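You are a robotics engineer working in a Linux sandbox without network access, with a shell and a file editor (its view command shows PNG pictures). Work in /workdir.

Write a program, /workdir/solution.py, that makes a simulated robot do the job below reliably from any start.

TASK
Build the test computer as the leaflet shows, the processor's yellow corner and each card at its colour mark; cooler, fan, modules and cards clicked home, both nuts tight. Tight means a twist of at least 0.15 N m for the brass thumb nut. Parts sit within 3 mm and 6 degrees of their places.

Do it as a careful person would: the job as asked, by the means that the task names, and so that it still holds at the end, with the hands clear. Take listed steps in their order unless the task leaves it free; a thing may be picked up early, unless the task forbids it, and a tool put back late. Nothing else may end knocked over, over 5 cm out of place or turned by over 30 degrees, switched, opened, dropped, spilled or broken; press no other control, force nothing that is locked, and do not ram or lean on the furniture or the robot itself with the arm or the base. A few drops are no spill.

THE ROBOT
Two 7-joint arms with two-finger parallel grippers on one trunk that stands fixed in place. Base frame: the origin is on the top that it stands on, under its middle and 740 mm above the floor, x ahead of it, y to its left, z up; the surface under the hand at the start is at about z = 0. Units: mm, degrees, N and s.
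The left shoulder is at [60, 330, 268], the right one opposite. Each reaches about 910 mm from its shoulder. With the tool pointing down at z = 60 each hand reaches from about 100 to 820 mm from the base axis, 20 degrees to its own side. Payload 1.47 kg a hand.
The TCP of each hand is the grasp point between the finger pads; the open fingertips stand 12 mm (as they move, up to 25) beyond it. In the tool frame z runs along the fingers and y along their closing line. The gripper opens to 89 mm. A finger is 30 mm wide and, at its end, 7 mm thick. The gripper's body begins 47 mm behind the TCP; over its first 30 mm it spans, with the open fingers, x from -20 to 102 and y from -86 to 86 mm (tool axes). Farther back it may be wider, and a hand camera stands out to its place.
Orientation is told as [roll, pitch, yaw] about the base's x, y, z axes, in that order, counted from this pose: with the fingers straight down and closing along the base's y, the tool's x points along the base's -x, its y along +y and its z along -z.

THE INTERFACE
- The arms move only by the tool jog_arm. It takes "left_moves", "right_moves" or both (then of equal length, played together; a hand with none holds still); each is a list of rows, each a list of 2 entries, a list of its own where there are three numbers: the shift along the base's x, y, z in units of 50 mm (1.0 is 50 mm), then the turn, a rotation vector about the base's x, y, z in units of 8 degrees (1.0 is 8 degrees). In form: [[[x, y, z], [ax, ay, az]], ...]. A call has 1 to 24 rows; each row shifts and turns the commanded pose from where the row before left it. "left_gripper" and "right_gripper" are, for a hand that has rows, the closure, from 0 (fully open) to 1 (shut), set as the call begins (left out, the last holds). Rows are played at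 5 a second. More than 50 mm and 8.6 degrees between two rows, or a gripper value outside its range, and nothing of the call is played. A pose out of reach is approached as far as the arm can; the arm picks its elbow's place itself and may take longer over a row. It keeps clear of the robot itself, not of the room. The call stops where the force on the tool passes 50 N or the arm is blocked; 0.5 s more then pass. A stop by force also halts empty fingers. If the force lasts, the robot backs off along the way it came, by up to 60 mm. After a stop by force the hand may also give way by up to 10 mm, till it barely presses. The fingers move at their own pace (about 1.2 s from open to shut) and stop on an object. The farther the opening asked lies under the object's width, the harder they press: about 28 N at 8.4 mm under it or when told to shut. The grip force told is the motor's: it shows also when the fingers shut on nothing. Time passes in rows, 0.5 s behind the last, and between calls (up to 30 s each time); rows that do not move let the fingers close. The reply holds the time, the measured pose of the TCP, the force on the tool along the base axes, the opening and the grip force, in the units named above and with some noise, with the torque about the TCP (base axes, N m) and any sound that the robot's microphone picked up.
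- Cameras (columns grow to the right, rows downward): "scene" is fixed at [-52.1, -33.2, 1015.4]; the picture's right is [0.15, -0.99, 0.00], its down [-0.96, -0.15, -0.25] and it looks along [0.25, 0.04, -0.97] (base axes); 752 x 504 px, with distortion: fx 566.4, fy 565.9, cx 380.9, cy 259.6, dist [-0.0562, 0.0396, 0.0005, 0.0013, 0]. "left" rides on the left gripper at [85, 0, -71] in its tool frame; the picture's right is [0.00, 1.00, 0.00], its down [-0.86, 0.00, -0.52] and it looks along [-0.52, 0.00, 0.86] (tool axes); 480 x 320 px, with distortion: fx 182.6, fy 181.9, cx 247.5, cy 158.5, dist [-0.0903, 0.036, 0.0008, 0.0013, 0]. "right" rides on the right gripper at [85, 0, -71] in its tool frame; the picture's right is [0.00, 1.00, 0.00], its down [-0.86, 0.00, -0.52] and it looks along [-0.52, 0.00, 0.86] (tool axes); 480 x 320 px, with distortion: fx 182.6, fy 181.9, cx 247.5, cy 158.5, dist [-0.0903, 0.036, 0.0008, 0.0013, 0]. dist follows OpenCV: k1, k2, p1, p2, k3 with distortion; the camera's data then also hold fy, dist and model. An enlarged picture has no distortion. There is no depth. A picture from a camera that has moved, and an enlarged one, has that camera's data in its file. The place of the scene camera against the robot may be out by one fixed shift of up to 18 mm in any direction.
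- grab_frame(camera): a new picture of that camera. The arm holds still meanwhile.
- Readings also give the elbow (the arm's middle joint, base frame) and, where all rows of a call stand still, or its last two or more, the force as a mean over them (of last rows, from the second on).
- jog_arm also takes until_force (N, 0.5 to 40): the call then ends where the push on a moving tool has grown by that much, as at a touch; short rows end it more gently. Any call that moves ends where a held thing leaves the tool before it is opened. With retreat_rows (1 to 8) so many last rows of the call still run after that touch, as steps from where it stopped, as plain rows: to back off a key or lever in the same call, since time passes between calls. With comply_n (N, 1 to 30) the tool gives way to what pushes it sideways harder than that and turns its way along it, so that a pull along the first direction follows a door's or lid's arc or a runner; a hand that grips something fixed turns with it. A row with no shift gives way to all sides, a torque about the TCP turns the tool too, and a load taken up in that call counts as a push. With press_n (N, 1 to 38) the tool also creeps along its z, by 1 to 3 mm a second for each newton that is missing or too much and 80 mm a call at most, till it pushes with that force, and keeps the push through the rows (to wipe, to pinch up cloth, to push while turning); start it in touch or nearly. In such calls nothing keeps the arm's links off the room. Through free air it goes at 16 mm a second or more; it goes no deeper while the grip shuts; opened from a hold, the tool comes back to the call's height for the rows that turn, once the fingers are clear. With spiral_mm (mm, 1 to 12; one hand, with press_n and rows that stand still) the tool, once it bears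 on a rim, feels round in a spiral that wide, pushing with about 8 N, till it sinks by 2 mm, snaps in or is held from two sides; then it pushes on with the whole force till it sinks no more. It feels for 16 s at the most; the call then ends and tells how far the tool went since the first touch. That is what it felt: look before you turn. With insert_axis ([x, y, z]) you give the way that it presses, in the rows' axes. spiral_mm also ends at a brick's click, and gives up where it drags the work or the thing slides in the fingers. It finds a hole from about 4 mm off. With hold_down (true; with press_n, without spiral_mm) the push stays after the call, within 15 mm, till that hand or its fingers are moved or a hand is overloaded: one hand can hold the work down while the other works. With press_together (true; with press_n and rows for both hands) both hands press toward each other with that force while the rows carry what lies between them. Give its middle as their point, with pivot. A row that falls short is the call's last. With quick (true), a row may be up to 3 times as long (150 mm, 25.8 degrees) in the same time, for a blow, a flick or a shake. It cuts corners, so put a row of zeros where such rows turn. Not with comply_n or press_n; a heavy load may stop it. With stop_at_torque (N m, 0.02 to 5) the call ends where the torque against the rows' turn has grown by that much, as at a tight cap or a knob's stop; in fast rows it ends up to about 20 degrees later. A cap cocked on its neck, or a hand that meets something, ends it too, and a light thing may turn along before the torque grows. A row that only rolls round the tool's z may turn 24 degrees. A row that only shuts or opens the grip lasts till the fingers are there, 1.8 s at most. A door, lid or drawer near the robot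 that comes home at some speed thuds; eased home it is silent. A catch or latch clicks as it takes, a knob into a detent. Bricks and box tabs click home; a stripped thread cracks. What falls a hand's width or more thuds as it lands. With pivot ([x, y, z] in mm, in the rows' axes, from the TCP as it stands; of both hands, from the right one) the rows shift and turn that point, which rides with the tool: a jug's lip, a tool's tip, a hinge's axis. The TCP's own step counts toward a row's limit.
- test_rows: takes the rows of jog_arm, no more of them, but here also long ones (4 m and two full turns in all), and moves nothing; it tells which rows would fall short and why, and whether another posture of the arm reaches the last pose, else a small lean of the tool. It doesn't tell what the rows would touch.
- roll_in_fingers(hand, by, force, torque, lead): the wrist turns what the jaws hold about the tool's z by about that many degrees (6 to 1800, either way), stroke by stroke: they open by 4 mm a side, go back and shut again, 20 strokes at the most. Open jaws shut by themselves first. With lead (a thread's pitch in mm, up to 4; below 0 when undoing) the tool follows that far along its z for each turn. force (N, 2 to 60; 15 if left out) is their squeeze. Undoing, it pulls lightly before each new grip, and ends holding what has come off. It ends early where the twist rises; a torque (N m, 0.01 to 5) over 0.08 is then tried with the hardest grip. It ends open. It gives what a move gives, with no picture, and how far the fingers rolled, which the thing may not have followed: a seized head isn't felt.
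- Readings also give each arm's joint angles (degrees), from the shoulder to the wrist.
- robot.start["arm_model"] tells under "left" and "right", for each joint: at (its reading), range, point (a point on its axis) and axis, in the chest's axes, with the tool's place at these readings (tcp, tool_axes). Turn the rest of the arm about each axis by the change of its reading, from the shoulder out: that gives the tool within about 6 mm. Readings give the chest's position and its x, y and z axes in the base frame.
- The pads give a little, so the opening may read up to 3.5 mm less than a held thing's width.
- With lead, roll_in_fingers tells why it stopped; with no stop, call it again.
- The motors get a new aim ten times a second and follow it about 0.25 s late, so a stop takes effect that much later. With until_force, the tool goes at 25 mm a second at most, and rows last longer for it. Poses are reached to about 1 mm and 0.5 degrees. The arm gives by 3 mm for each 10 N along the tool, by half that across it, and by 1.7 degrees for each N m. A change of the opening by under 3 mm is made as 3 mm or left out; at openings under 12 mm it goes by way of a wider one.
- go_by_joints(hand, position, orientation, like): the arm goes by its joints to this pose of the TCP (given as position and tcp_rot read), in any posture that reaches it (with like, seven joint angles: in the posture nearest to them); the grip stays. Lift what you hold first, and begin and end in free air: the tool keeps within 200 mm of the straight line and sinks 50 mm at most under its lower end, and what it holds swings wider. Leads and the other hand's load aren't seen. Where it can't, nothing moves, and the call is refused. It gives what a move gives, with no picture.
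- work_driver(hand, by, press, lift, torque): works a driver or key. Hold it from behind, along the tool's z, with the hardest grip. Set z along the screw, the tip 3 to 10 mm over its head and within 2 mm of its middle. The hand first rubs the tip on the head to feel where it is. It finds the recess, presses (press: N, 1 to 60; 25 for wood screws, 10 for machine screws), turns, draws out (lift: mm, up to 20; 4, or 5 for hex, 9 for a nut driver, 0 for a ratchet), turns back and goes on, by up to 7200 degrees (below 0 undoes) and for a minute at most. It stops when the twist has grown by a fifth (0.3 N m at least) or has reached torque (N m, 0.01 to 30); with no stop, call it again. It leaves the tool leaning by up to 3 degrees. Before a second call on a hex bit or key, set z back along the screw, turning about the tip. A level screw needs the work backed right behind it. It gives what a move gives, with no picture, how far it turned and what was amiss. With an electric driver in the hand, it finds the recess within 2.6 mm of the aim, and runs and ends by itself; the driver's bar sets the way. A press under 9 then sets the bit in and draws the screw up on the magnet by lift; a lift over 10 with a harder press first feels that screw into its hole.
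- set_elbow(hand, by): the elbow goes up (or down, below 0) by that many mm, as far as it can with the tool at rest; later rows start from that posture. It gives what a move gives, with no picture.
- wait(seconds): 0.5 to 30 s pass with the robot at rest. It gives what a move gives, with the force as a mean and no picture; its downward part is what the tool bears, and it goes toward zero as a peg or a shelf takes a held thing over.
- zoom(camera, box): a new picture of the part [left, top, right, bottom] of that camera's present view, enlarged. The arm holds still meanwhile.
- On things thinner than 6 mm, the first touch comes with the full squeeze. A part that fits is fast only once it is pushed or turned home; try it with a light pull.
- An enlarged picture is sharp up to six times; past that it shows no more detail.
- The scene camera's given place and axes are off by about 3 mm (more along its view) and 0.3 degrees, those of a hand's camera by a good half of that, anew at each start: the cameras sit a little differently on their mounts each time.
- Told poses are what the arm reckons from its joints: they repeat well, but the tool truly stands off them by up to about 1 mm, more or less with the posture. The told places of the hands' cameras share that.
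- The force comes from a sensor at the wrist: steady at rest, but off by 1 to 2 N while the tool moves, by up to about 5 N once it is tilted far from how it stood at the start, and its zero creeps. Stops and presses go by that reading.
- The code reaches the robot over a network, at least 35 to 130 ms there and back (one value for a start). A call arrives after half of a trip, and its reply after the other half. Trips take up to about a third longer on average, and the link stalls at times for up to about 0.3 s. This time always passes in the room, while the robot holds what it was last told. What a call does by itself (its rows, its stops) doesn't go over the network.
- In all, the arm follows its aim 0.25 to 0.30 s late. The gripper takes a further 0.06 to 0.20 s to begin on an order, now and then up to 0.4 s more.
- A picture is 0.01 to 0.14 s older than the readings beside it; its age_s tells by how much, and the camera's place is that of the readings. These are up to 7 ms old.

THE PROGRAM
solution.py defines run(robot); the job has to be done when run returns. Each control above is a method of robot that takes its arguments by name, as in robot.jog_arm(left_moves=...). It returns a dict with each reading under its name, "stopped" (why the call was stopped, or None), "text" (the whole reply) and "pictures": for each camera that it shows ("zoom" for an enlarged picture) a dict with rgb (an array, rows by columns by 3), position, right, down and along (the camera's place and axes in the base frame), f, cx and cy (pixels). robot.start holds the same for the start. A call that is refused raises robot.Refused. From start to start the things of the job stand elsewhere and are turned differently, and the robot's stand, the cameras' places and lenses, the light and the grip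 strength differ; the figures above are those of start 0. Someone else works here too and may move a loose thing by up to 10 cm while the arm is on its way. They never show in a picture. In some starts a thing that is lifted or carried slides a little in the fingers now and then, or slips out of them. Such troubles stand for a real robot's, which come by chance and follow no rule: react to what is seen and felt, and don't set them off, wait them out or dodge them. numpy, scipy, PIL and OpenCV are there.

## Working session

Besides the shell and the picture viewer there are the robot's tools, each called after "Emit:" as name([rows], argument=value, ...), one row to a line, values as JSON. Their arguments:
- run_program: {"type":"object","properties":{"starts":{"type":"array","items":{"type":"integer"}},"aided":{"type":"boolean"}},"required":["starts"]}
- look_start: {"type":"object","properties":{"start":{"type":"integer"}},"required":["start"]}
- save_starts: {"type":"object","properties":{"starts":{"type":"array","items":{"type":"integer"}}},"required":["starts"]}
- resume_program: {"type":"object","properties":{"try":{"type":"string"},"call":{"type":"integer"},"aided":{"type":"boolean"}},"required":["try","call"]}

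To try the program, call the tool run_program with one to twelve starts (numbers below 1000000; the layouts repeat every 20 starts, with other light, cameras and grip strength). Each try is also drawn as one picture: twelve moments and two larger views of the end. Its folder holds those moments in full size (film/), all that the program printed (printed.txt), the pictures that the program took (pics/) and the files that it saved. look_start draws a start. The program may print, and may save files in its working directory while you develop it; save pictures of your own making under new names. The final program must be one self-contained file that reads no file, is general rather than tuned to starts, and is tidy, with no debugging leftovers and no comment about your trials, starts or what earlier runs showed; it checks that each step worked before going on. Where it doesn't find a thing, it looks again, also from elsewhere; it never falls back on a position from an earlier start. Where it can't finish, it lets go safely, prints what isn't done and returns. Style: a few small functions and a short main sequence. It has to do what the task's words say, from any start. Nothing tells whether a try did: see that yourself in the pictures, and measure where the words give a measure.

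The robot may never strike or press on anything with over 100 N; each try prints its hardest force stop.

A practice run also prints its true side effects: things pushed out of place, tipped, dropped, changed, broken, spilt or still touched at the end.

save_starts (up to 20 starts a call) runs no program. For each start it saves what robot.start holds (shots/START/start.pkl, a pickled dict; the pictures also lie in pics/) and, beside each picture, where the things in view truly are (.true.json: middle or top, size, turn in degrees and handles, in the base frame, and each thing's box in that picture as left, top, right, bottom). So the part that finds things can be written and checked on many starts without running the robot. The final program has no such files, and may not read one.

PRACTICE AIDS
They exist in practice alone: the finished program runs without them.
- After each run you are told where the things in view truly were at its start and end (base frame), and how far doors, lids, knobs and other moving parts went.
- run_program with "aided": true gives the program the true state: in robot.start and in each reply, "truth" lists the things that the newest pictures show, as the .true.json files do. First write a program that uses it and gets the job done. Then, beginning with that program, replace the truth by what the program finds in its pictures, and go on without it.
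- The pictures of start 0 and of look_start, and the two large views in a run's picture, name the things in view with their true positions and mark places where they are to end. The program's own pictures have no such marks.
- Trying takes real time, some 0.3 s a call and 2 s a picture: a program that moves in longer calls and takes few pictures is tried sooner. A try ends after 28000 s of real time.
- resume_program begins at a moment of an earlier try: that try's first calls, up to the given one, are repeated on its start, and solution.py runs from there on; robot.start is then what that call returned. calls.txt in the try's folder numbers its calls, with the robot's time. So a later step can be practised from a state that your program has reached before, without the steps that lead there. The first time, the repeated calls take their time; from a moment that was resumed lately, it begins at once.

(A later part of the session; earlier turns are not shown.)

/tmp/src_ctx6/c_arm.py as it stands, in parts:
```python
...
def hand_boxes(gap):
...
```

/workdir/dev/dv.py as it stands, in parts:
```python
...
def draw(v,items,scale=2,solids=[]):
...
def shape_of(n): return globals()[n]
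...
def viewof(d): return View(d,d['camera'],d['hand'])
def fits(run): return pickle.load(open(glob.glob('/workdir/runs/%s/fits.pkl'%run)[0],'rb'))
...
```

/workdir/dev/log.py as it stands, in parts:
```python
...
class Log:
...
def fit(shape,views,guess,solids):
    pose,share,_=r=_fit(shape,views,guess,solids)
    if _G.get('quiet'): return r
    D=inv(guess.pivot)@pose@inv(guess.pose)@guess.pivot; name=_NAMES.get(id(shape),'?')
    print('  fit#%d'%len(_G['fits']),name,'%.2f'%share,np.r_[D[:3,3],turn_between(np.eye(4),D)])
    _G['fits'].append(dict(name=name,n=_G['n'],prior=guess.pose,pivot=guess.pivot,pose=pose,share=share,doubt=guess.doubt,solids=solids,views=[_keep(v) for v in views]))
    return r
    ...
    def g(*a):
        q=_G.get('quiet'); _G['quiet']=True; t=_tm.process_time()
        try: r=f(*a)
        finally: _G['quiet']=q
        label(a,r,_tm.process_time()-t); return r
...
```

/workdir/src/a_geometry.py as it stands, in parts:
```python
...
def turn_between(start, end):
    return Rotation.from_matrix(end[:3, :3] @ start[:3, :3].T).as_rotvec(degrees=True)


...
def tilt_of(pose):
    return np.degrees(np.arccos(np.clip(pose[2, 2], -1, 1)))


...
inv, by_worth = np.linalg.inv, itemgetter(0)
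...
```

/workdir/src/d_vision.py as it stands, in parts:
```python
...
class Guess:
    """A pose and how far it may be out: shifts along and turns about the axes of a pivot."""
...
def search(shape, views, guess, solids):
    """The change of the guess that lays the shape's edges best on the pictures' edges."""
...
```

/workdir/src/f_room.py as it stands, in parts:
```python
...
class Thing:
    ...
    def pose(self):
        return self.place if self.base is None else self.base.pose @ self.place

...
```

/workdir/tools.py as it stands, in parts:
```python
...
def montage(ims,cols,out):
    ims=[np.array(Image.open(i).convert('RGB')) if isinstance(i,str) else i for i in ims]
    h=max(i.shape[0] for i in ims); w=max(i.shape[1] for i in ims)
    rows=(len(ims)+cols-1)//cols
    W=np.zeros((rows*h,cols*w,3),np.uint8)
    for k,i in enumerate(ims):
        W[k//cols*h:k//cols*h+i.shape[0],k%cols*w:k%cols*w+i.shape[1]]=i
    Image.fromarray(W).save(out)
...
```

```bash
cd /workdir && cat > dev/sum.py <<'E'
import sys,re,glob
pre=sys.argv[1] if len(sys.argv)>1 else sorted(glob.glob('runs/*'))[-1][5:8]
only=sys.argv[2] if len(sys.argv)>2 else None   # 'bad' = only parts with trouble, or regex of part heads
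for d in sorted(glob.glob('runs/%s*'%pre)):
    out=''; strokes=0
    for l in open(d+'/printed.txt'):
        l=re.sub(r"stops so far: \d+, the hardest at \d+ N( \| )?","",l.rstrip("\n")); t=l.strip()
        if t in('','.'): continue
        if l.startswith('=='): out+='\n@'+l[3:].replace('memory module','mem').replace(' call ','#')+':'; continue
        if l.startswith('RESULT'): out+='\n@'+t[:60].strip(); continue
        m=re.match(r'fit#(\d+) (\S+) ([\d.]+) \[(.*)\]',t)
        if m:
            v=[float(x) for x in m[4].split()]; big=max(map(abs,v))
            out+=' %s%d'%(m[2][0]+m[2][-1].lower(),round(100*float(m[3])))+('(#%s %s)'%(m[1],','.join('%.0f'%x for x in v)) if (big>4.5 or float(m[3])<.5) and m[2]!='?' else ''); continue
        m=re.match(r'#(\d+) (\d+)s (\w+) (\w) (.*)',t)
        if m:
            if "'gripper': 1.0}" in t: out+=' [g%s]'%(re.search(r' g([\d.]+)',t)[1])
            ex=re.split(r' g[\d.]+/\d+ ?(?:\[[^\]]*\])? ?',t)[-1].strip()
            ex=re.sub(r'stopped in row \d+ \(\w+ hand\): the force on the tool changed by as much[^|]*','' if "'force': 4" in t or "'force': 2.5" in t else 'TOUCH',ex).replace('heard: snap','').replace('; the commanded pose is now the measured one','').strip(' |')
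            if ex: out+=' <#%s %s>'%(m[1],ex[:150])
            continue
        t=re.sub(r'\s+',' ',t); t=re.sub(r'(\d\.\d)\d+',r'\1',t) if not t.startswith(('* T','rec')) else t
        t=t.replace(', ',',').replace('[ ','[').replace(' ]',']').replace('. ',' ').replace('.]',']')
        if t.startswith('* T '): out+=' T%.0f'%(100*float(t.strip(']').split(',')[-1])); continue
        if t.startswith('* surveyed'): out=re.sub(r'( (\?\?|[A-Z][a-z])\d+)+(?=( rec#.*)?$)','',out)
        out+=' '+(t[2:] if t.startswith('*') else '{%s}'%t if t.startswith('rec') else '\n   !! '+t+'\n     ')[:400]
    blocks=out.split('\n@')
    if only=='bad': blocks=[b for b in blocks if '!!' in b or '<#' in b or b.startswith('RESULT')]
    elif only: blocks=[b for b in blocks if re.match(only,b) or b.startswith('RESULT')]
    print('#####',d[5:],'\n'.join(b[:int(sys.argv[3]) if len(sys.argv)>3 else 2500] for b in blocks))
E
python3 dev/sum.py
```

```text
##### 036_start42 
0 processor#0: Fs86 Fs80 ??24 ??19 ??88 ??18 Cs76 Cs77 ??35 ??23 ??52 ??26 ??36 ??27 ??36 ??28 Cr77 Cr84 ??49 ??33 ??64 ??36 ??39 ??41 ??32 ??37 Cr94 Cr96 Cs71 Cs77 Pr95 Cr11(#31 -1,-0,-0,-0,0,0) Cr13(#32 2,-3,0,0,0,-0) Fn68 Rr86 My80(#35 -3,1,-0,-0,-7,0) My79(#36 -5,1,-0,-0,-4,0) Cd76 Cd70 Cd83 Br70 {rec#41 COOLER 0.24 x1 [313 -99 21] tilt 1} {rec#42 COOLER 0.05 x1 [309 -344 20] tilt 115} {rec#43 COOLER 0.14 x1 [240 -336 14] tilt 110} {rec#44 COOLER 0.19 x1 [317 -98 18] tilt 4} {rec#45 NUT 0.90 x1 [300 -349 11] tilt 4} {rec#46 NUT 0.13 x1 [430 -362 12] tilt 99} {rec#47 NUT 0.84 x1 [243 -349 10] tilt 1} surveyed s32 [] pick right tilt 0.0 tool tilt 0.0 mid [-0 0 18.7] Pr95 Pr81 [g44.8] seat 35.0 0.0 Cs70 Pr61 Pr67 Cs73 touch 5.8 Cs71 Pr96 check [-0.1 0.2 -0.6] [0.0 0.2 0.2]
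1 cooler#73: {rec#56 COOLER 0.14 x2 [312 -102 22] tilt 1} pick right tilt 0.0 tool tilt 20.0 mid [2.2 0 16.3] Cr80 Cr81 [g52.0] <#96 stopped in row 5 (right hand): the held thing left the tool> 
   !! cooler: the right hand met something
      Cs82 Cs82 Cr78 Cr77 Cr88 Cr87 Fn67 Rr86 My88(#67 -0,1,-0,-0,-7,-0) My75 Cd76 Cd68 Cd85 Br72 Nt64 Nt71 {rec#75 COOLER 0.15 x1 [366 -122 16] tilt 7} {rec#76 COOLER 0.12 x1 [374 -132 18] tilt 109} surveyed s119 [] {rec#77 COOLER 0.12 x2 [359 -129 24] tilt 18} pick right tilt 18.2 tool tilt 18.2 mid [-0 0 11.5] Cr83(#78 2,5,-0,-0,-0,0) Cr66 [g52.0] seat 35.0 0.0 Cs66 Cr70 Cr69 Cs94 touch 6.0 press True [-0.3 0.6 -0.4]
2 fan#164: pick right tilt 0.0 tool tilt 0.0 mid [-0 0 18.3] Fn96 Fn75 [g50.0] seat 35.0 0.0 Cs66 Fn88 Fn77 Cs91 touch 6.2 press True [-1.4 0.2 0.7]
3 regulator#202: pick right tilt 0.0 tool tilt 0.0 mid [0 3.8 29.5] Rr87 Rr52 [g1.6] Fs97 Rr79 seat 35.0 0.0 Cs91 Cs81 touch 5.9 press True [-1.5 0.1 -0.8]
4 mem#239: pick left tilt 0.0 tool tilt 0.0 mid [-0 0 18.2] My89 My83 [g3.6] Fs93 My62 seat 35.0 -90.0 Cs82 Cs61 touch 6.9 press False [-4.9 -0.7 -5.9] 
   !! memory module: it did not go in
      Cs81 Cs81 Cr93(#104 5,0,-0,-0,-0,0) surveyed s291 [] Fs93 My55 seat 35.0 -90.0 Cs85 Cs69 touch 5.4 press True [-2.0 1.4 -0.8]
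5 mem#313: pick left tilt 0.0 tool tilt 0.0 mid [-0 0 18.2] My72 My73 [g3.6] Fs88 My70 seat 19.5 90.0 Cs86 Cs53 <#341 TOUCH> 
   !! memory module: the left hand met something
      surveyed s360 [] Fs93 My46(#138 0,-0,-1,0,-0,-0) seat 19.4 90.0 Cs82 Cs69 <#373 TOUCH> 
   !! memory module: the left hand met something
      surveyed s392 [] Fs92 My56 seat 19.4 90.0 Cs82 Cs67 <#405 TOUCH> 
   !! memory module: the left hand met something
      surveyed s424 [] Fs91 My52 seat 19.5 90.0 Cs79 Cs71 <#437 TOUCH> 
   !! memory module: the left hand met something
      surveyed s456 [] Fs94 My53 seat 19.5 90.0 Cs80 Cs67 <#469 TOUCH> 
   !! memory module: the left hand met something
      surveyed s488 [] Fs96 My56 seat 19.5 90.0 Cs82 Cs66 <#501 TOUCH> 
   !! memory module: the left hand met something
      surveyed s520 [] Fs88 My21(#218 -0,-0,-0,0,-1,0) My46(#219 -0,-0,13,0,-0,-0) seat 29.9 90.0 Cs87 Cs70 touch 4.4 press True [-2.2 1 -0.2]
6 card#545: pick left tilt 0.0 tool tilt 0.0 mid [-6.1 -6.7 37.3] Cd61 Cd58 [g3.6] Fs93 Cd42(#225 1,0,-0,-0,-0,0) seat 35.0 0.0 Cs88 Cs86 touch 6.5 press True [-0.9 0.0 -1]
7 card#582: pick left tilt 0.0 tool tilt 0.0 mid [-6.1 -6.7 37.3] Cd58 Cd40(#229 0,-0,0,0,2,-0) 
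   !! card: it is not where it was
      surveyed s610 [] pick left tilt 0.0 tool tilt 0.0 mid [-6.1 -6.7 37.3] Cd58 Cd52 [g1.6] Fs94 Cd74 seat 35.0 0.0 Cs88 Cs89 touch 5.0 press True [-1.1 -1.2 0.3]
8 card#647: pick left tilt 0.0 tool tilt 0.0 mid [-6.1 -6.7 37.3] Cd53 Cd43(#248 0,-0,0,0,0,-0) [g4.0] Fs94 Cd70 seat 35.0 0.0 Cs85 Cs76 touch 5.0 press True [-0.9 -1.6 0.4]
9 clamp bar#687: pick left tilt 0.1 tool tilt 0.1 mid [-0 0 22.1] Br100 Br85 [g14.0] seat 35.0 0.0 Cs78 Br88 Br79 Cs74 touch 19.5 touch 19.7 touch 19.7 touch 19.4 touch 19.5 touch 19.6 touch 19.2 touch 20.3 touch 20.2 touch 10.4 touch 0.4 Cs80 Br79 check [-0.1 0.6 -0.4] [-0.3 0.3 -0.2]
10 nut#768: {rec#261 NUT 0.60 x2 [303 -350 15] tilt 2} pick right tilt 0.0 tool tilt 0.0 mid [-0 0 18.6] Nt64 Nt43(#263 0,-0,-0,-0,-0,0) [g23.6] seat 35.0 60.0 Cs79 Nt59 Nt75 Cs69 touch 9.3 pull 12.1 [0 0 -0.1] pull 13.3 [0.1 0.2 -0.2] 
   !! nut: it did not go in
      surveyed s837 [] seat 35.0 60.0 Cs77 Nt71 Nt80 Cs73 touch 9.1 pull 12.4 [-0.2 -0.1 -0.1] pull 13.1 [0.1 -0.1 -0.2] 
   !! nut: it did not go in
      surveyed s881 [] seat 35.0 60.0 Cs77 Nt65 Nt82 Cs76 touch 9.1 pull 12.3 [0.2 0.1 -0.3] pull 12.5 [0.2 0.1 -0.1] 
   !! nut: it did not go in
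      surveyed s921 [] seat 35.0 60.0 Cs77 Nt68 Nt80 Cs69 touch 8.9 pull 12.3 [0 -0.1 -0.1] pull 12.3 [0 0 -0.1] 
   !! nut: it did not go in
      surveyed s961 [] seat 35.0 60.0 Cs79 Nt73 Nt80 Cs67 touch 9.0 pull 11.5 [0.2 -0.1 -0.3] pull 11.8 [0.2 0 -0.2] 
   !! nut: it did not go in
      surveyed s1003 [] seat 35.0 60.0 Cs78 Nt74 Nt84 Cs72 touch 9.1 pull 11.9 [0.1 0 0.1] pull 12.7 [0 0 -0.2] 
   !! nut: it did not go in
      surveyed s1045 [] seat 35.0 60.0 Cs76 Nt68 Nt82 Cs67 touch 9.2 pull 11.6 [0 -0.2 0] pull 12.9 [0 -0.3 -0.1] 
   !! nut: it did not go in
      lay [439.4 -119.7 29.3] tool tilt 0.0 part tilt 0.9 margin 35.0
RESULT [10] real 945
```

```bash
cd /workdir && cat > dev/l.sh <<'E'
#!/bin/bash
# l.sh RUN FROM TO : log lines between two call numbers
awk -v a=$2 -v b=$3 '/^  #[0-9]+ /{n=substr($1,2)+0} n>=a&&n<=b' /workdir/runs/$1*/printed.txt | sed -E "s/stops so far: [0-9]+, the hardest at [0-9]+ N//; s/; the commanded pose is now the measured one//; s/, /,/g; s/the force on the tool changed by as much.*/TOUCH/; s/'pivot': \[[^]]*\]//; s/np.float64//g; s/ +/ /g" | cut -c1-${4:-170}
E
chmod +x dev/l.sh; dev/l.sh 036 88 97; echo; dev/l.sh 036 255 272; echo; dev/l.sh 036 334 342;  echo; dev/l.sh 036 793 815
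```

```text
 #88 152s jog r {'force': 8} p[318.4,-105.7,82.8] r[0.0,20.0,-21.7] F[0.0,-0.2,-0.1] g61.6/0 
 fit#58 COOLER 0.81 [ 0.16 0.33 0.02 -0.03 -0.06 0.03]
 #90 154s jog r {'force': 8} p[318.9,-104.6,83.0] r[0.0,20.0,-21.7] F[-0.2,-0.2,-0.1] g61.6/0 
 #91 157s jog r {'force': 6} p[318.2,-105.3,40.3] r[0.0,20.0,-21.7] F[0.0,0.2,-0.1] g61.6/0 
 #92 158s jog r {'force': 6} p[319.4,-104.4,40.5] r[0.1,19.9,-21.7] F[0.0,-0.2,-0.2] g61.6/0 
 #93 159s jog r {'force': 4} p[319.5,-104.4,38.0] r[0.0,19.9,-21.7] F[-0.1,0.2,-0.2] g61.6/0 
 #94 162s jog r {'gripper': 1.0} p[319.6,-104.4,38.1] r[0.1,19.9,-21.7] F[-0.1,-0.2,0.1] g52.0/27 
 #95 164s jog r p[319.7,-104.8,58.3] r[0.1,19.9,-21.7] F[-0.2,0.3,0.5] g52.0/20 
 #96 166s jog r p[319.0,-105.3,168.9] r[0.3,19.9,-21.7] F[-0.3,-0.2,-0.2] g22.8/1 stopped in row 5 (right hand): the held thing left the tool
cooler: the right hand met something

 #255 448s jog l p[268.6,-242.7,176.7] r[0.2,-0.2,-90.9] F[0.5,-0.2,-0.2] g3.6/25 
 #256 451s go_ l p[330.2,-29.6,289.8] r[0.0,0.0,-162.5] F[0.3,-0.1,-0.2] g3.6/25 [52,-6,1,113,0,73,70] 
 fit#98 FINGER_BACKS 0.93 [ 1.01 -0. -0.17 -0. 0. -0. ]
 fit#99 MEMORY 0.62 [-0.43 0. 2.41 0.06 -0.05 -0. ]
 * seat 35.0 -90.0
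 #258 453s go_ l p[322.6,81.3,274.5] r[-0.5,6.4,-165.6] F[0.4,0.2,-0.1] g3.6/25 [69,-26,-18,134,-15,70,71] 
 #259 454s go_ l p[262.8,127.8,178.3] r[0.2,0.0,-179.0] F[0.4,-0.3,-0.2] g3.6/26 [96,-50,-46,154,-36,70,77] 
 #260 456s jog l p[263.2,152.7,179.0] r[0.2,0.0,-179.0] F[0.1,-0.3,-0.5] g3.6/26 
 #262 457s jog l p[263.1,103.0,178.9] r[0.2,0.1,-178.9] F[0.4,0.2,-0.2] g3.6/26 
 fit#100 CHASSIS 0.82 [ 1.85 1.07 0.18 -0. 0. 0.08]
 #264 459s jog l p[264.5,128.7,178.9] r[0.2,0.0,-178.9] F[0.2,-0.3,-0.5] g3.6/26 
 #265 464s jog l {'force': 8} p[264.7,129.1,68.5] r[0.2,0.1,-178.9] F[0.1,0.0,0.0] g3.6/26 
 fit#101 CHASSIS 0.61 [-0.1 0.01 0.06 0. 0. -0.01]
 #267 466s jog l {'force': 6} p[265.1,129.0,60.4] r[0.2,0.1,-178.9] F[0.1,0.0,-0.3] g3.6/26 
 #268 467s jog l {'force': 4} p[265.2,128.6,59.2] r[0.2,0.1,-178.9] F[0.4,-0.4,-0.2] g3.6/25 stopped in row 3 (left hand): TOUCH
 * touch 6.94
 #269 470s jog l p[262.7,129.1,58.9] r[0.2,0.0,-179.0] F[-2.7,0.4,10.1] g3.6/26 
 #270 472s jog l p[260.8,129.2,58.1] r[0.3,0.4,-179.0] F[-6.6,0.4,17.1] g4.0/26 
 #271 474s jog l p[259.8,129.6,58.2] r[0.2,0.4,-178.9] F[-0.6,0.8,5.6] g3.6/25 
 * press False [-4.94 -0.75 -5.95]
memory module: it did not go in

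 #334 559s jog l p[262.9,177.6,175.0] r[0.0,0.2,-178.9] F[0.1,0.1,0.0] g3.6/26 
 #336 560s jog l p[264.3,127.4,175.2] r[0.0,0.2,-178.9] F[0.5,0.1,-0.3] g3.6/26 
 fit#123 CHASSIS 0.86 [ 0.19 0.1 0.1 -0. -0. -0.01]
 #338 562s jog l p[264.0,152.5,175.3] r[0.0,0.2,-178.9] F[-0.1,-0.5,-0.1] g3.6/26 
 #339 568s jog l {'force': 8} p[263.6,153.2,65.0] r[0.0,0.2,-178.9] F[0.3,-0.3,0.2] g3.6/26 
 fit#124 CHASSIS 0.53 [-0.07 -0.11 0.03 -0. 0. 0.02]
 #341 569s jog l {'force': 6} p[264.2,152.9,59.9] r[0.0,0.2,-178.9] F[-0.2,-0.3,-0.2] g3.6/26 stopped in row 2 (left hand): TOUCH
memory module: the left hand met something

 #793 1177s jog r p[303.6,-349.3,169.7] r[-0.2,0.0,179.4] F[-1.0,0.4,-0.7] g23.6/28 
 * seat 35.0 60.0
 #794 1178s go_ r p[405.0,-200.3,221.7] r[-6.8,0.2,-176.3] F[-1.0,0.0,-0.5] g23.6/28 [2,-21,14,139,13,61,5] 
 #795 1181s go_ r p[457.6,-22.1,170.0] r[0.2,0.0,-179.2] F[-0.6,0.2,-0.6] g23.6/28 [38,10,-1,115,0,56,37] 
 #796 1183s jog r p[457.2,4.0,169.8] r[0.0,0.1,-179.2] F[-0.8,0.2,-0.5] g23.6/28 
 #798 1184s jog r p[457.4,-46.1,169.5] r[0.0,0.1,-179.2] F[-0.6,0.4,-0.8] g23.6/28 
 fit#264 CHASSIS 0.79 [ 1.08 -1.23 -0.11 -0. 0. -0.13]
 fit#265 NUT 0.59 [-2.01 -0.13 0.12 0.01 0.56 0.01]
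 #801 1187s jog r p[459.5,-22.8,169.3] r[0.2,-0.5,-179.2] F[-0.7,0.3,-0.5] g23.6/28 
 #802 1188s jog r {'force': 8} p[459.9,-22.1,155.0] r[0.2,-0.5,-179.2] F[-0.8,0.4,-0.6] g23.6/28 
 fit#266 NUT 0.75 [-0.18 -0.14 0.41 -0.01 -0.36 0.01]
 fit#267 CHASSIS 0.69 [ 0.01 -0.03 -0.01 0. -0. -0.01]
 #804 1190s jog r {'force': 6} p[459.6,-22.9,147.7] r[0.0,0.1,-179.2] F[-0.8,0.2,-0.5] g23.6/28 
 #805 1191s jog r {'force': 6} p[461.0,-22.3,147.5] r[0.1,-0.2,-179.1] F[-1.0,0.4,-0.4] g23.6/28 
 #806 1192s jog r {'force': 6} p[460.4,-23.4,147.3] r[0.1,-0.2,-179.2] F[-0.9,0.4,-0.6] g23.6/28 
 #807 1194s jog r {'force': 6} p[459.3,-22.8,147.4] r[0.1,-0.2,-179.1] F[-0.7,0.5,-0.5] g23.6/28 
 #808 1195s jog r {'force': 6} p[460.8,-22.6,148.1] r[-0.4,0.0,-179.2] F[-0.7,0.4,-0.5] g23.6/28 
 #809 1197s jog r {'force': 4} p[461.1,-22.5,142.9] r[0.1,-0.2,-179.1] F[-1.0,0.2,0.5] g23.6/28 stopped in row 5 (right hand): TOUCH
 * touch 9.34
 #810 1199s jog r {} p[460.8,-24.3,142.9] r[-0.4,-0.2,150.6] F[-0.3,-0.1,4.2] g23.6/28 
 #811 1202s jog r {} p[460.5,-25.0,142.6] r[-0.1,-0.4,120.5] F[-1.3,-0.9,7.6] g23.6/28 
 #812 1205s jog r {} p[459.2,-25.7,142.9] r[-0.2,-0.4,90.8] F[0.2,-1.5,7.2] g23.6/28 
 #813 1207s jog r {} p[458.1,-25.5,142.6] r[-0.1,-0.4,60.8] F[0.4,-2.0,8.7] g23.6/28 
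 #814 1209s jog r p[457.6,-25.5,142.9] r[-0.1,-0.4,60.8] F[-0.5,0.3,0.0] g23.6/28 
 #815 1211s jog r p[457.3,-25.9,145.7] r[-0.1,-0.4,60.8] F[-0.7,0.4,-0.6] g23.6/28 
 * pull 12.14 [ 0. 0. -0.1]
```

```bash
cd /workdir && dev/l.sh 036 700 765 | grep -v "jog l p" | head -60; cat > dev/g3.py <<'E'
from dv import *
ims=[]
for spec in sys.argv[1:]:
    run,names=spec.split(':'); F=fits(run+'*')
    for name in names.split(','):
      for k,f in enumerate(F):
        if name=='rec' and 'place' in f or f['name']==name or name==str(k):
            for d in f['views']:
                v=viewof(d); im=draw(v,[(shape_of(f['name']),f['pose'])],2,f['solids'])
                cv2.putText(im,'%s %d %s %.2f t%.0f'%(run[-3:],k,f['name'],f['share'],tilt_of(f['pose'])),(3,20),0,.7,(255,255,0),2); ims.append(im)
if len(ims)>4: ims=[cv2.resize(im,None,fx=2/3,fy=2/3,interpolation=cv2.INTER_AREA) for im in ims]
montage(ims[:12],2 if len(ims)<=4 else 3,'v/a.png')
E
python3 dev/g3.py 036:99,122,138,219
```

```text
 #700 1043s jog l {'force': 4} p[345.3,232.9,44.5] r[0.2,-0.1,-10.6] F[0.5,-0.1,0.1] g24.0/0 
 #701 1046s jog l {'gripper': 1.0} p[345.4,232.9,44.6] r[0.2,-0.1,-10.6] F[0.6,-0.4,0.4] g14.0/28 
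 * seat 35.0 0.0
 #704 1052s go_ l p[396.8,137.5,216.8] r[-6.0,-4.3,88.1] F[0.2,0.2,-0.9] g14.0/28 [58,-19,-24,137,-17,59,-48] 
 #705 1055s go_ l p[381.9,-22.3,170.0] r[0.2,-0.2,-179.1] F[0.8,-0.1,-0.6] g14.0/28 [46,5,2,121,0,54,48] 
 fit#255 CHASSIS 0.78 [ 2.83 0.3 -0.01 0.01 -0. -0.02]
 fit#256 BAR 0.88 [-0.24 -0.25 -0.23 0.01 -0.59 -0.11]
 #712 1062s jog l {'force': 8} p[384.9,-22.4,154.6] r[0.2,0.5,-179.0] F[0.4,-0.1,-0.4] g14.0/28 
 fit#257 BAR 0.79 [-0.23 -0.05 -0.22 0. -0.24 -0.01]
 fit#258 CHASSIS 0.74 [-0.05 -0.05 -0.02 -0. -0. 0. ]
 #714 1063s jog l {'force': 6} p[384.8,-22.5,146.6] r[-0.2,0.8,-179.0] F[0.2,-0.4,-0.1] g14.0/28 
 #715 1065s jog l {'force': 6} p[384.8,-22.4,145.6] r[0.5,1.0,-179.5] F[-0.2,-0.2,-0.6] g14.0/28 
 #716 1066s jog l {'force': 6} p[384.9,-22.7,146.2] r[-0.2,0.8,-179.0] F[0.2,0.2,-0.1] g14.0/28 
 #718 1068s jog l {'force': 4} p[385.0,-22.2,144.0] r[-0.2,0.7,-179.0] F[0.3,0.0,0.3] g14.0/28 stopped in row 3 (left hand): TOUCH
 * touch 19.52
 #720 1071s jog l {'force': 4} p[386.7,-23.0,144.2] r[0.0,1.1,-179.0] F[-0.2,0.2,0.7] g14.0/28 stopped in row 3 (left hand): TOUCH
 * touch 19.72
 #722 1074s jog l {'force': 4} p[384.4,-21.1,144.2] r[0.0,0.9,-179.5] F[0.6,-0.2,0.8] g14.0/28 stopped in row 4 (left hand): TOUCH
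 * touch 19.72
 #728 1081s jog l {'force': 4} p[383.3,-21.8,143.9] r[0.0,0.7,-179.0] F[0.3,-0.2,0.4] g14.0/28 stopped in row 3 (left hand): TOUCH
 * touch 19.42
 #734 1089s jog l {'force': 4} p[385.1,-24.8,144.0] r[-0.5,0.9,-179.0] F[0.7,0.2,0.2] g14.0/28 stopped in row 3 (left hand): TOUCH
 * touch 19.52
 #739 1095s jog l {'force': 4} p[387.6,-22.7,144.1] r[0.1,0.8,-179.4] F[0.6,0.1,0.7] g14.0/28 stopped in row 3 (left hand): TOUCH
 * touch 19.62
 #741 1097s jog l {'force': 4} p[386.5,-20.7,143.7] r[0.1,0.6,-178.9] F[0.6,0.3,0.4] g14.0/28 stopped in row 3 (left hand): TOUCH
 * touch 19.22
 #747 1105s jog l {'force': 4} p[384.8,-19.8,144.8] r[0.1,0.6,-179.4] F[0.6,0.0,0.5] g14.0/28 stopped in row 3 (left hand): TOUCH
 * touch 20.32
 #752 1111s jog l {'force': 4} p[382.9,-21.1,144.7] r[-0.3,0.8,-179.1] F[0.3,0.0,0.4] g14.0/28 stopped in row 3 (left hand): TOUCH
 * touch 20.22
 #755 1116s jog l {'force': 4} p[382.3,-23.5,134.9] r[0.3,0.8,-179.2] F[1.2,-2.2,-1.4] g14.0/28 stopped in row 7 (left hand): TOUCH
 * touch 10.42
 #758 1122s jog l {'force': 4} p[384.0,-24.7,124.9] r[0.0,1.0,-179.2] F[-0.1,0.1,0.7] g14.0/28 stopped in row 14 (left hand): TOUCH
 * touch 0.42
 #760 1125s jog l {'gripper': 0.75} p[384.0,-24.9,124.9] r[0.0,1.0,-179.2] F[0.0,-0.1,0.2] g22.0/0 
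```

View /workdir/v/a.png

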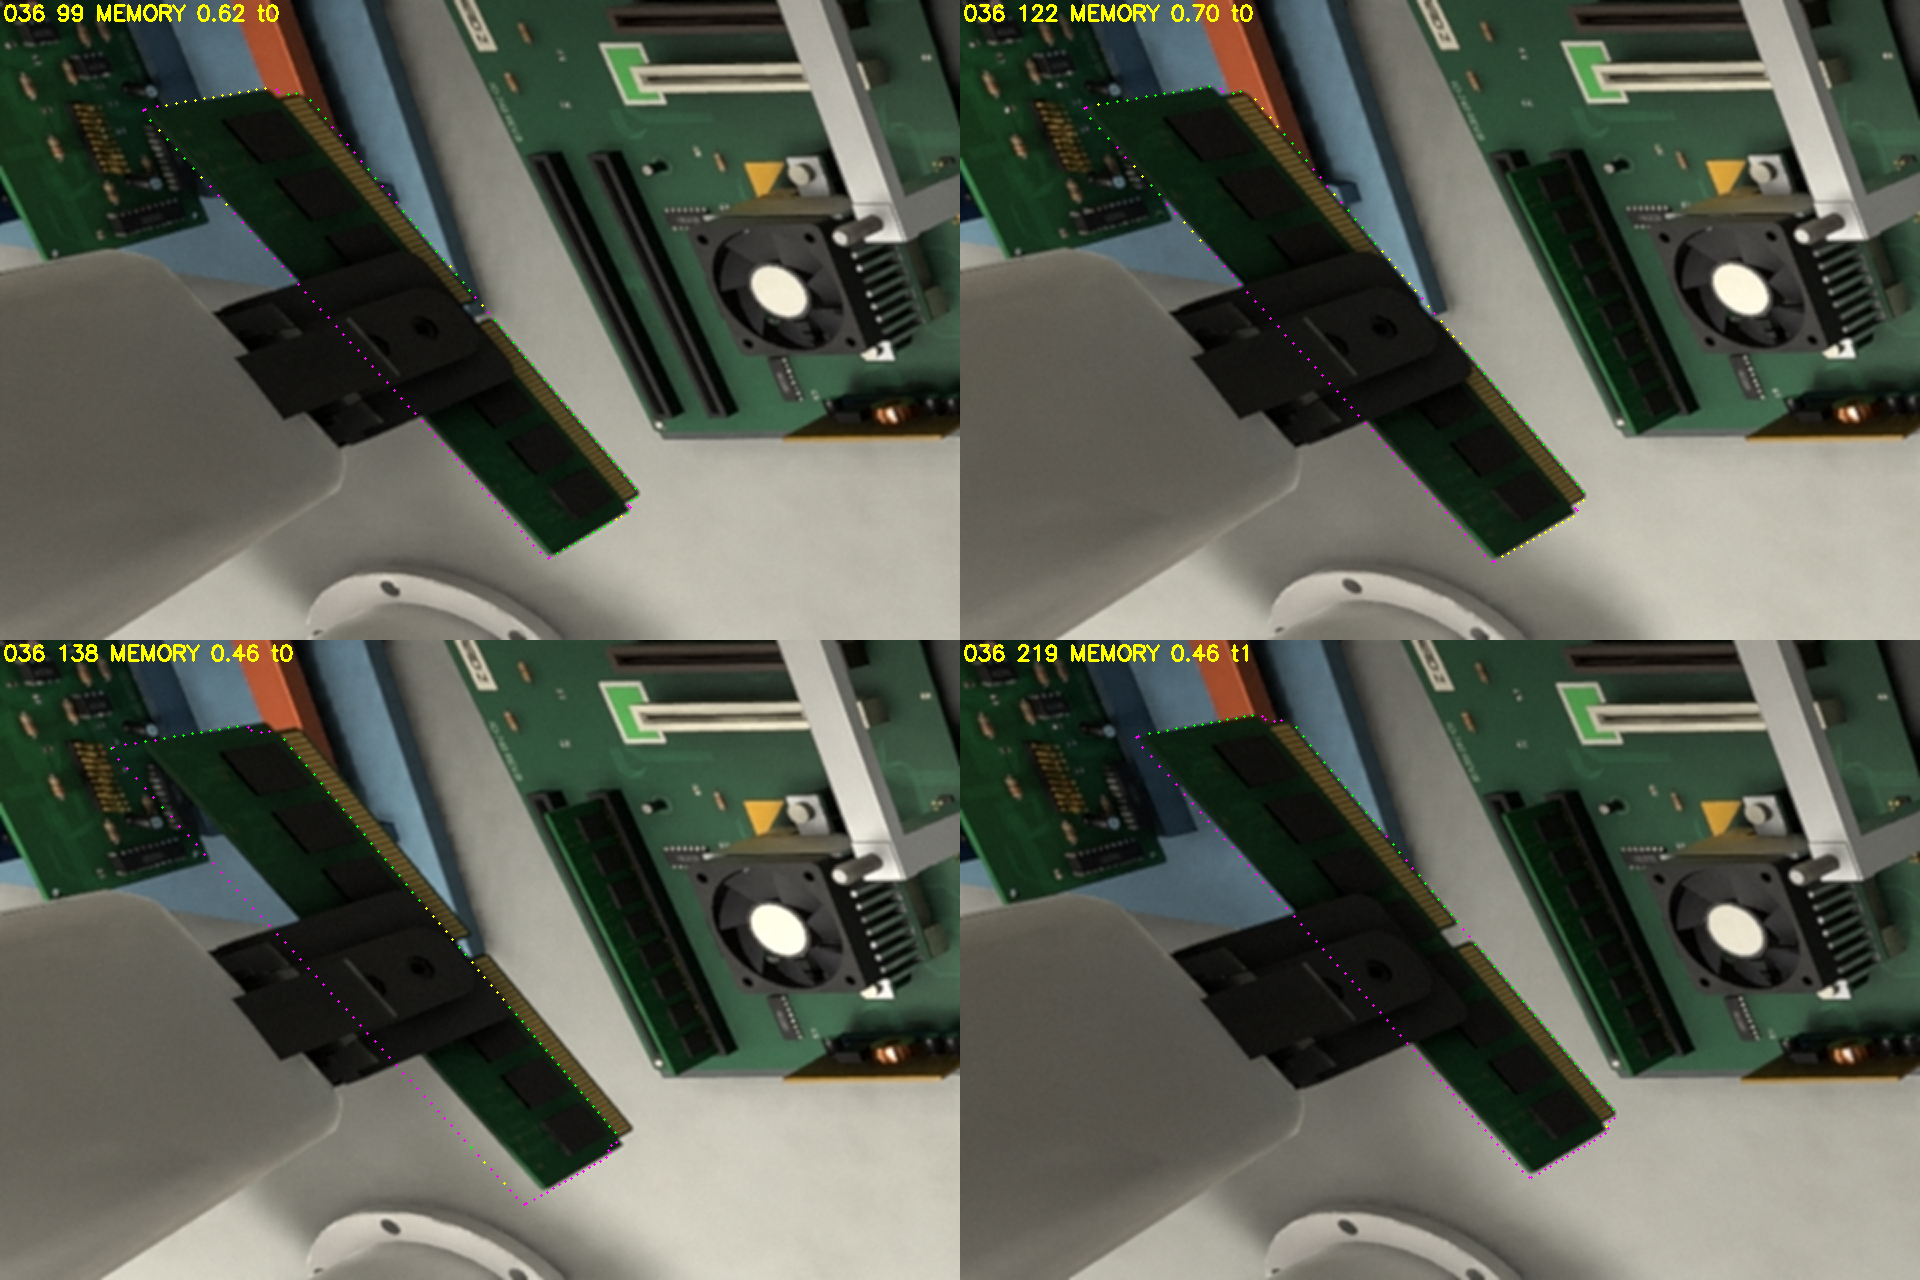

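```bash
cd /workdir && cat > dev/b6.py <<'E'
from dv import *
F=fits('036*')
for k,f in enumerate(F):
    if f['name'] in('MEMORY','CARD','REGULATOR') and F[k-1]['name']=='FINGER_BACKS' and k in(90,91,99,116,122,225,242,250):
        v=viewof(f['views'][0]); fing=F[k-1]['pose']; v.hand=[(fing,hand_boxes(3))]; sh=shape_of(f['name'])
        r=[]
        for d in ((1.5,.01,1.5,.3,2,.01),(1.5,.01,1.5,3,2,.01),(1.5,2,1.5,3,2,1)):
            m=fit(sh,[v],Guess(f['pose'],f['pivot'],d),[]); D=inv(f['pivot'])@m.pose@inv(f['pose'])@f['pivot']
            r.append('%.2f %s'%(m.share,np.r_[D[:3,3],turn_between(np.eye(4),D)].round(1)))
        print(k,f['name'],*r)
print([(k,f['name']) for k,f in enumerate(F) if k and F[k-1]['name']=='FINGER_BACKS'])
E
OMP_NUM_THREADS=1 python3 dev/b6.py; python3 dev/g3.py 036:225,229,248,257
```

```text
99 MEMORY 0.69 [-0.1 -0.   0.1  0.1  0.  -0. ] 0.83 [-0.1 -0.   0.3  1.7  0.4 -0. ] 0.87 [-0.  -0.6  0.9  1.6  0.3 -0.1]
116 MEMORY 0.55 [ 0.  -0.  -0.   0.1  0.   0. ] 0.77 [ 0.  -0.   0.3  2.   0.5 -0. ] 0.84 [ 0.1 -0.8  1.   1.8  0.4 -0.1]
122 MEMORY 0.65 [ 0.2 -0.  -0.   0.1  0.  -0. ] 0.89 [ 0.2 -0.   0.2  1.7  0.3 -0. ] 0.90 [ 0.2 -0.8  0.9  1.5  0.2 -0.1]
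225 CARD 0.44 [ 0. -0. -0.  0. -0.  0.] 0.70 [ 0.   0.   0.4 -2.1 -0.2  0. ] 0.71 [-0.1  0.3  0.1 -2.  -0.1  0.2]
250 CARD 0.70 [ 0.  0.  0.  0. -0.  0.] 0.71 [ 0.   0.   0.   0.1 -0.   0. ] 0.71 [-0.   0.2 -0.1  0.1  0.1  0.1]
[(93, 'REGULATOR'), (99, 'MEMORY'), (116, 'MEMORY'), (122, 'MEMORY'), (138, 'MEMORY'), (154, 'MEMORY'), (170, 'MEMORY'), (186, 'MEMORY'), (202, 'MEMORY'), (218, 'MEMORY'), (225, 'CARD'), (244, 'CARD'), (250, 'CARD')]
```

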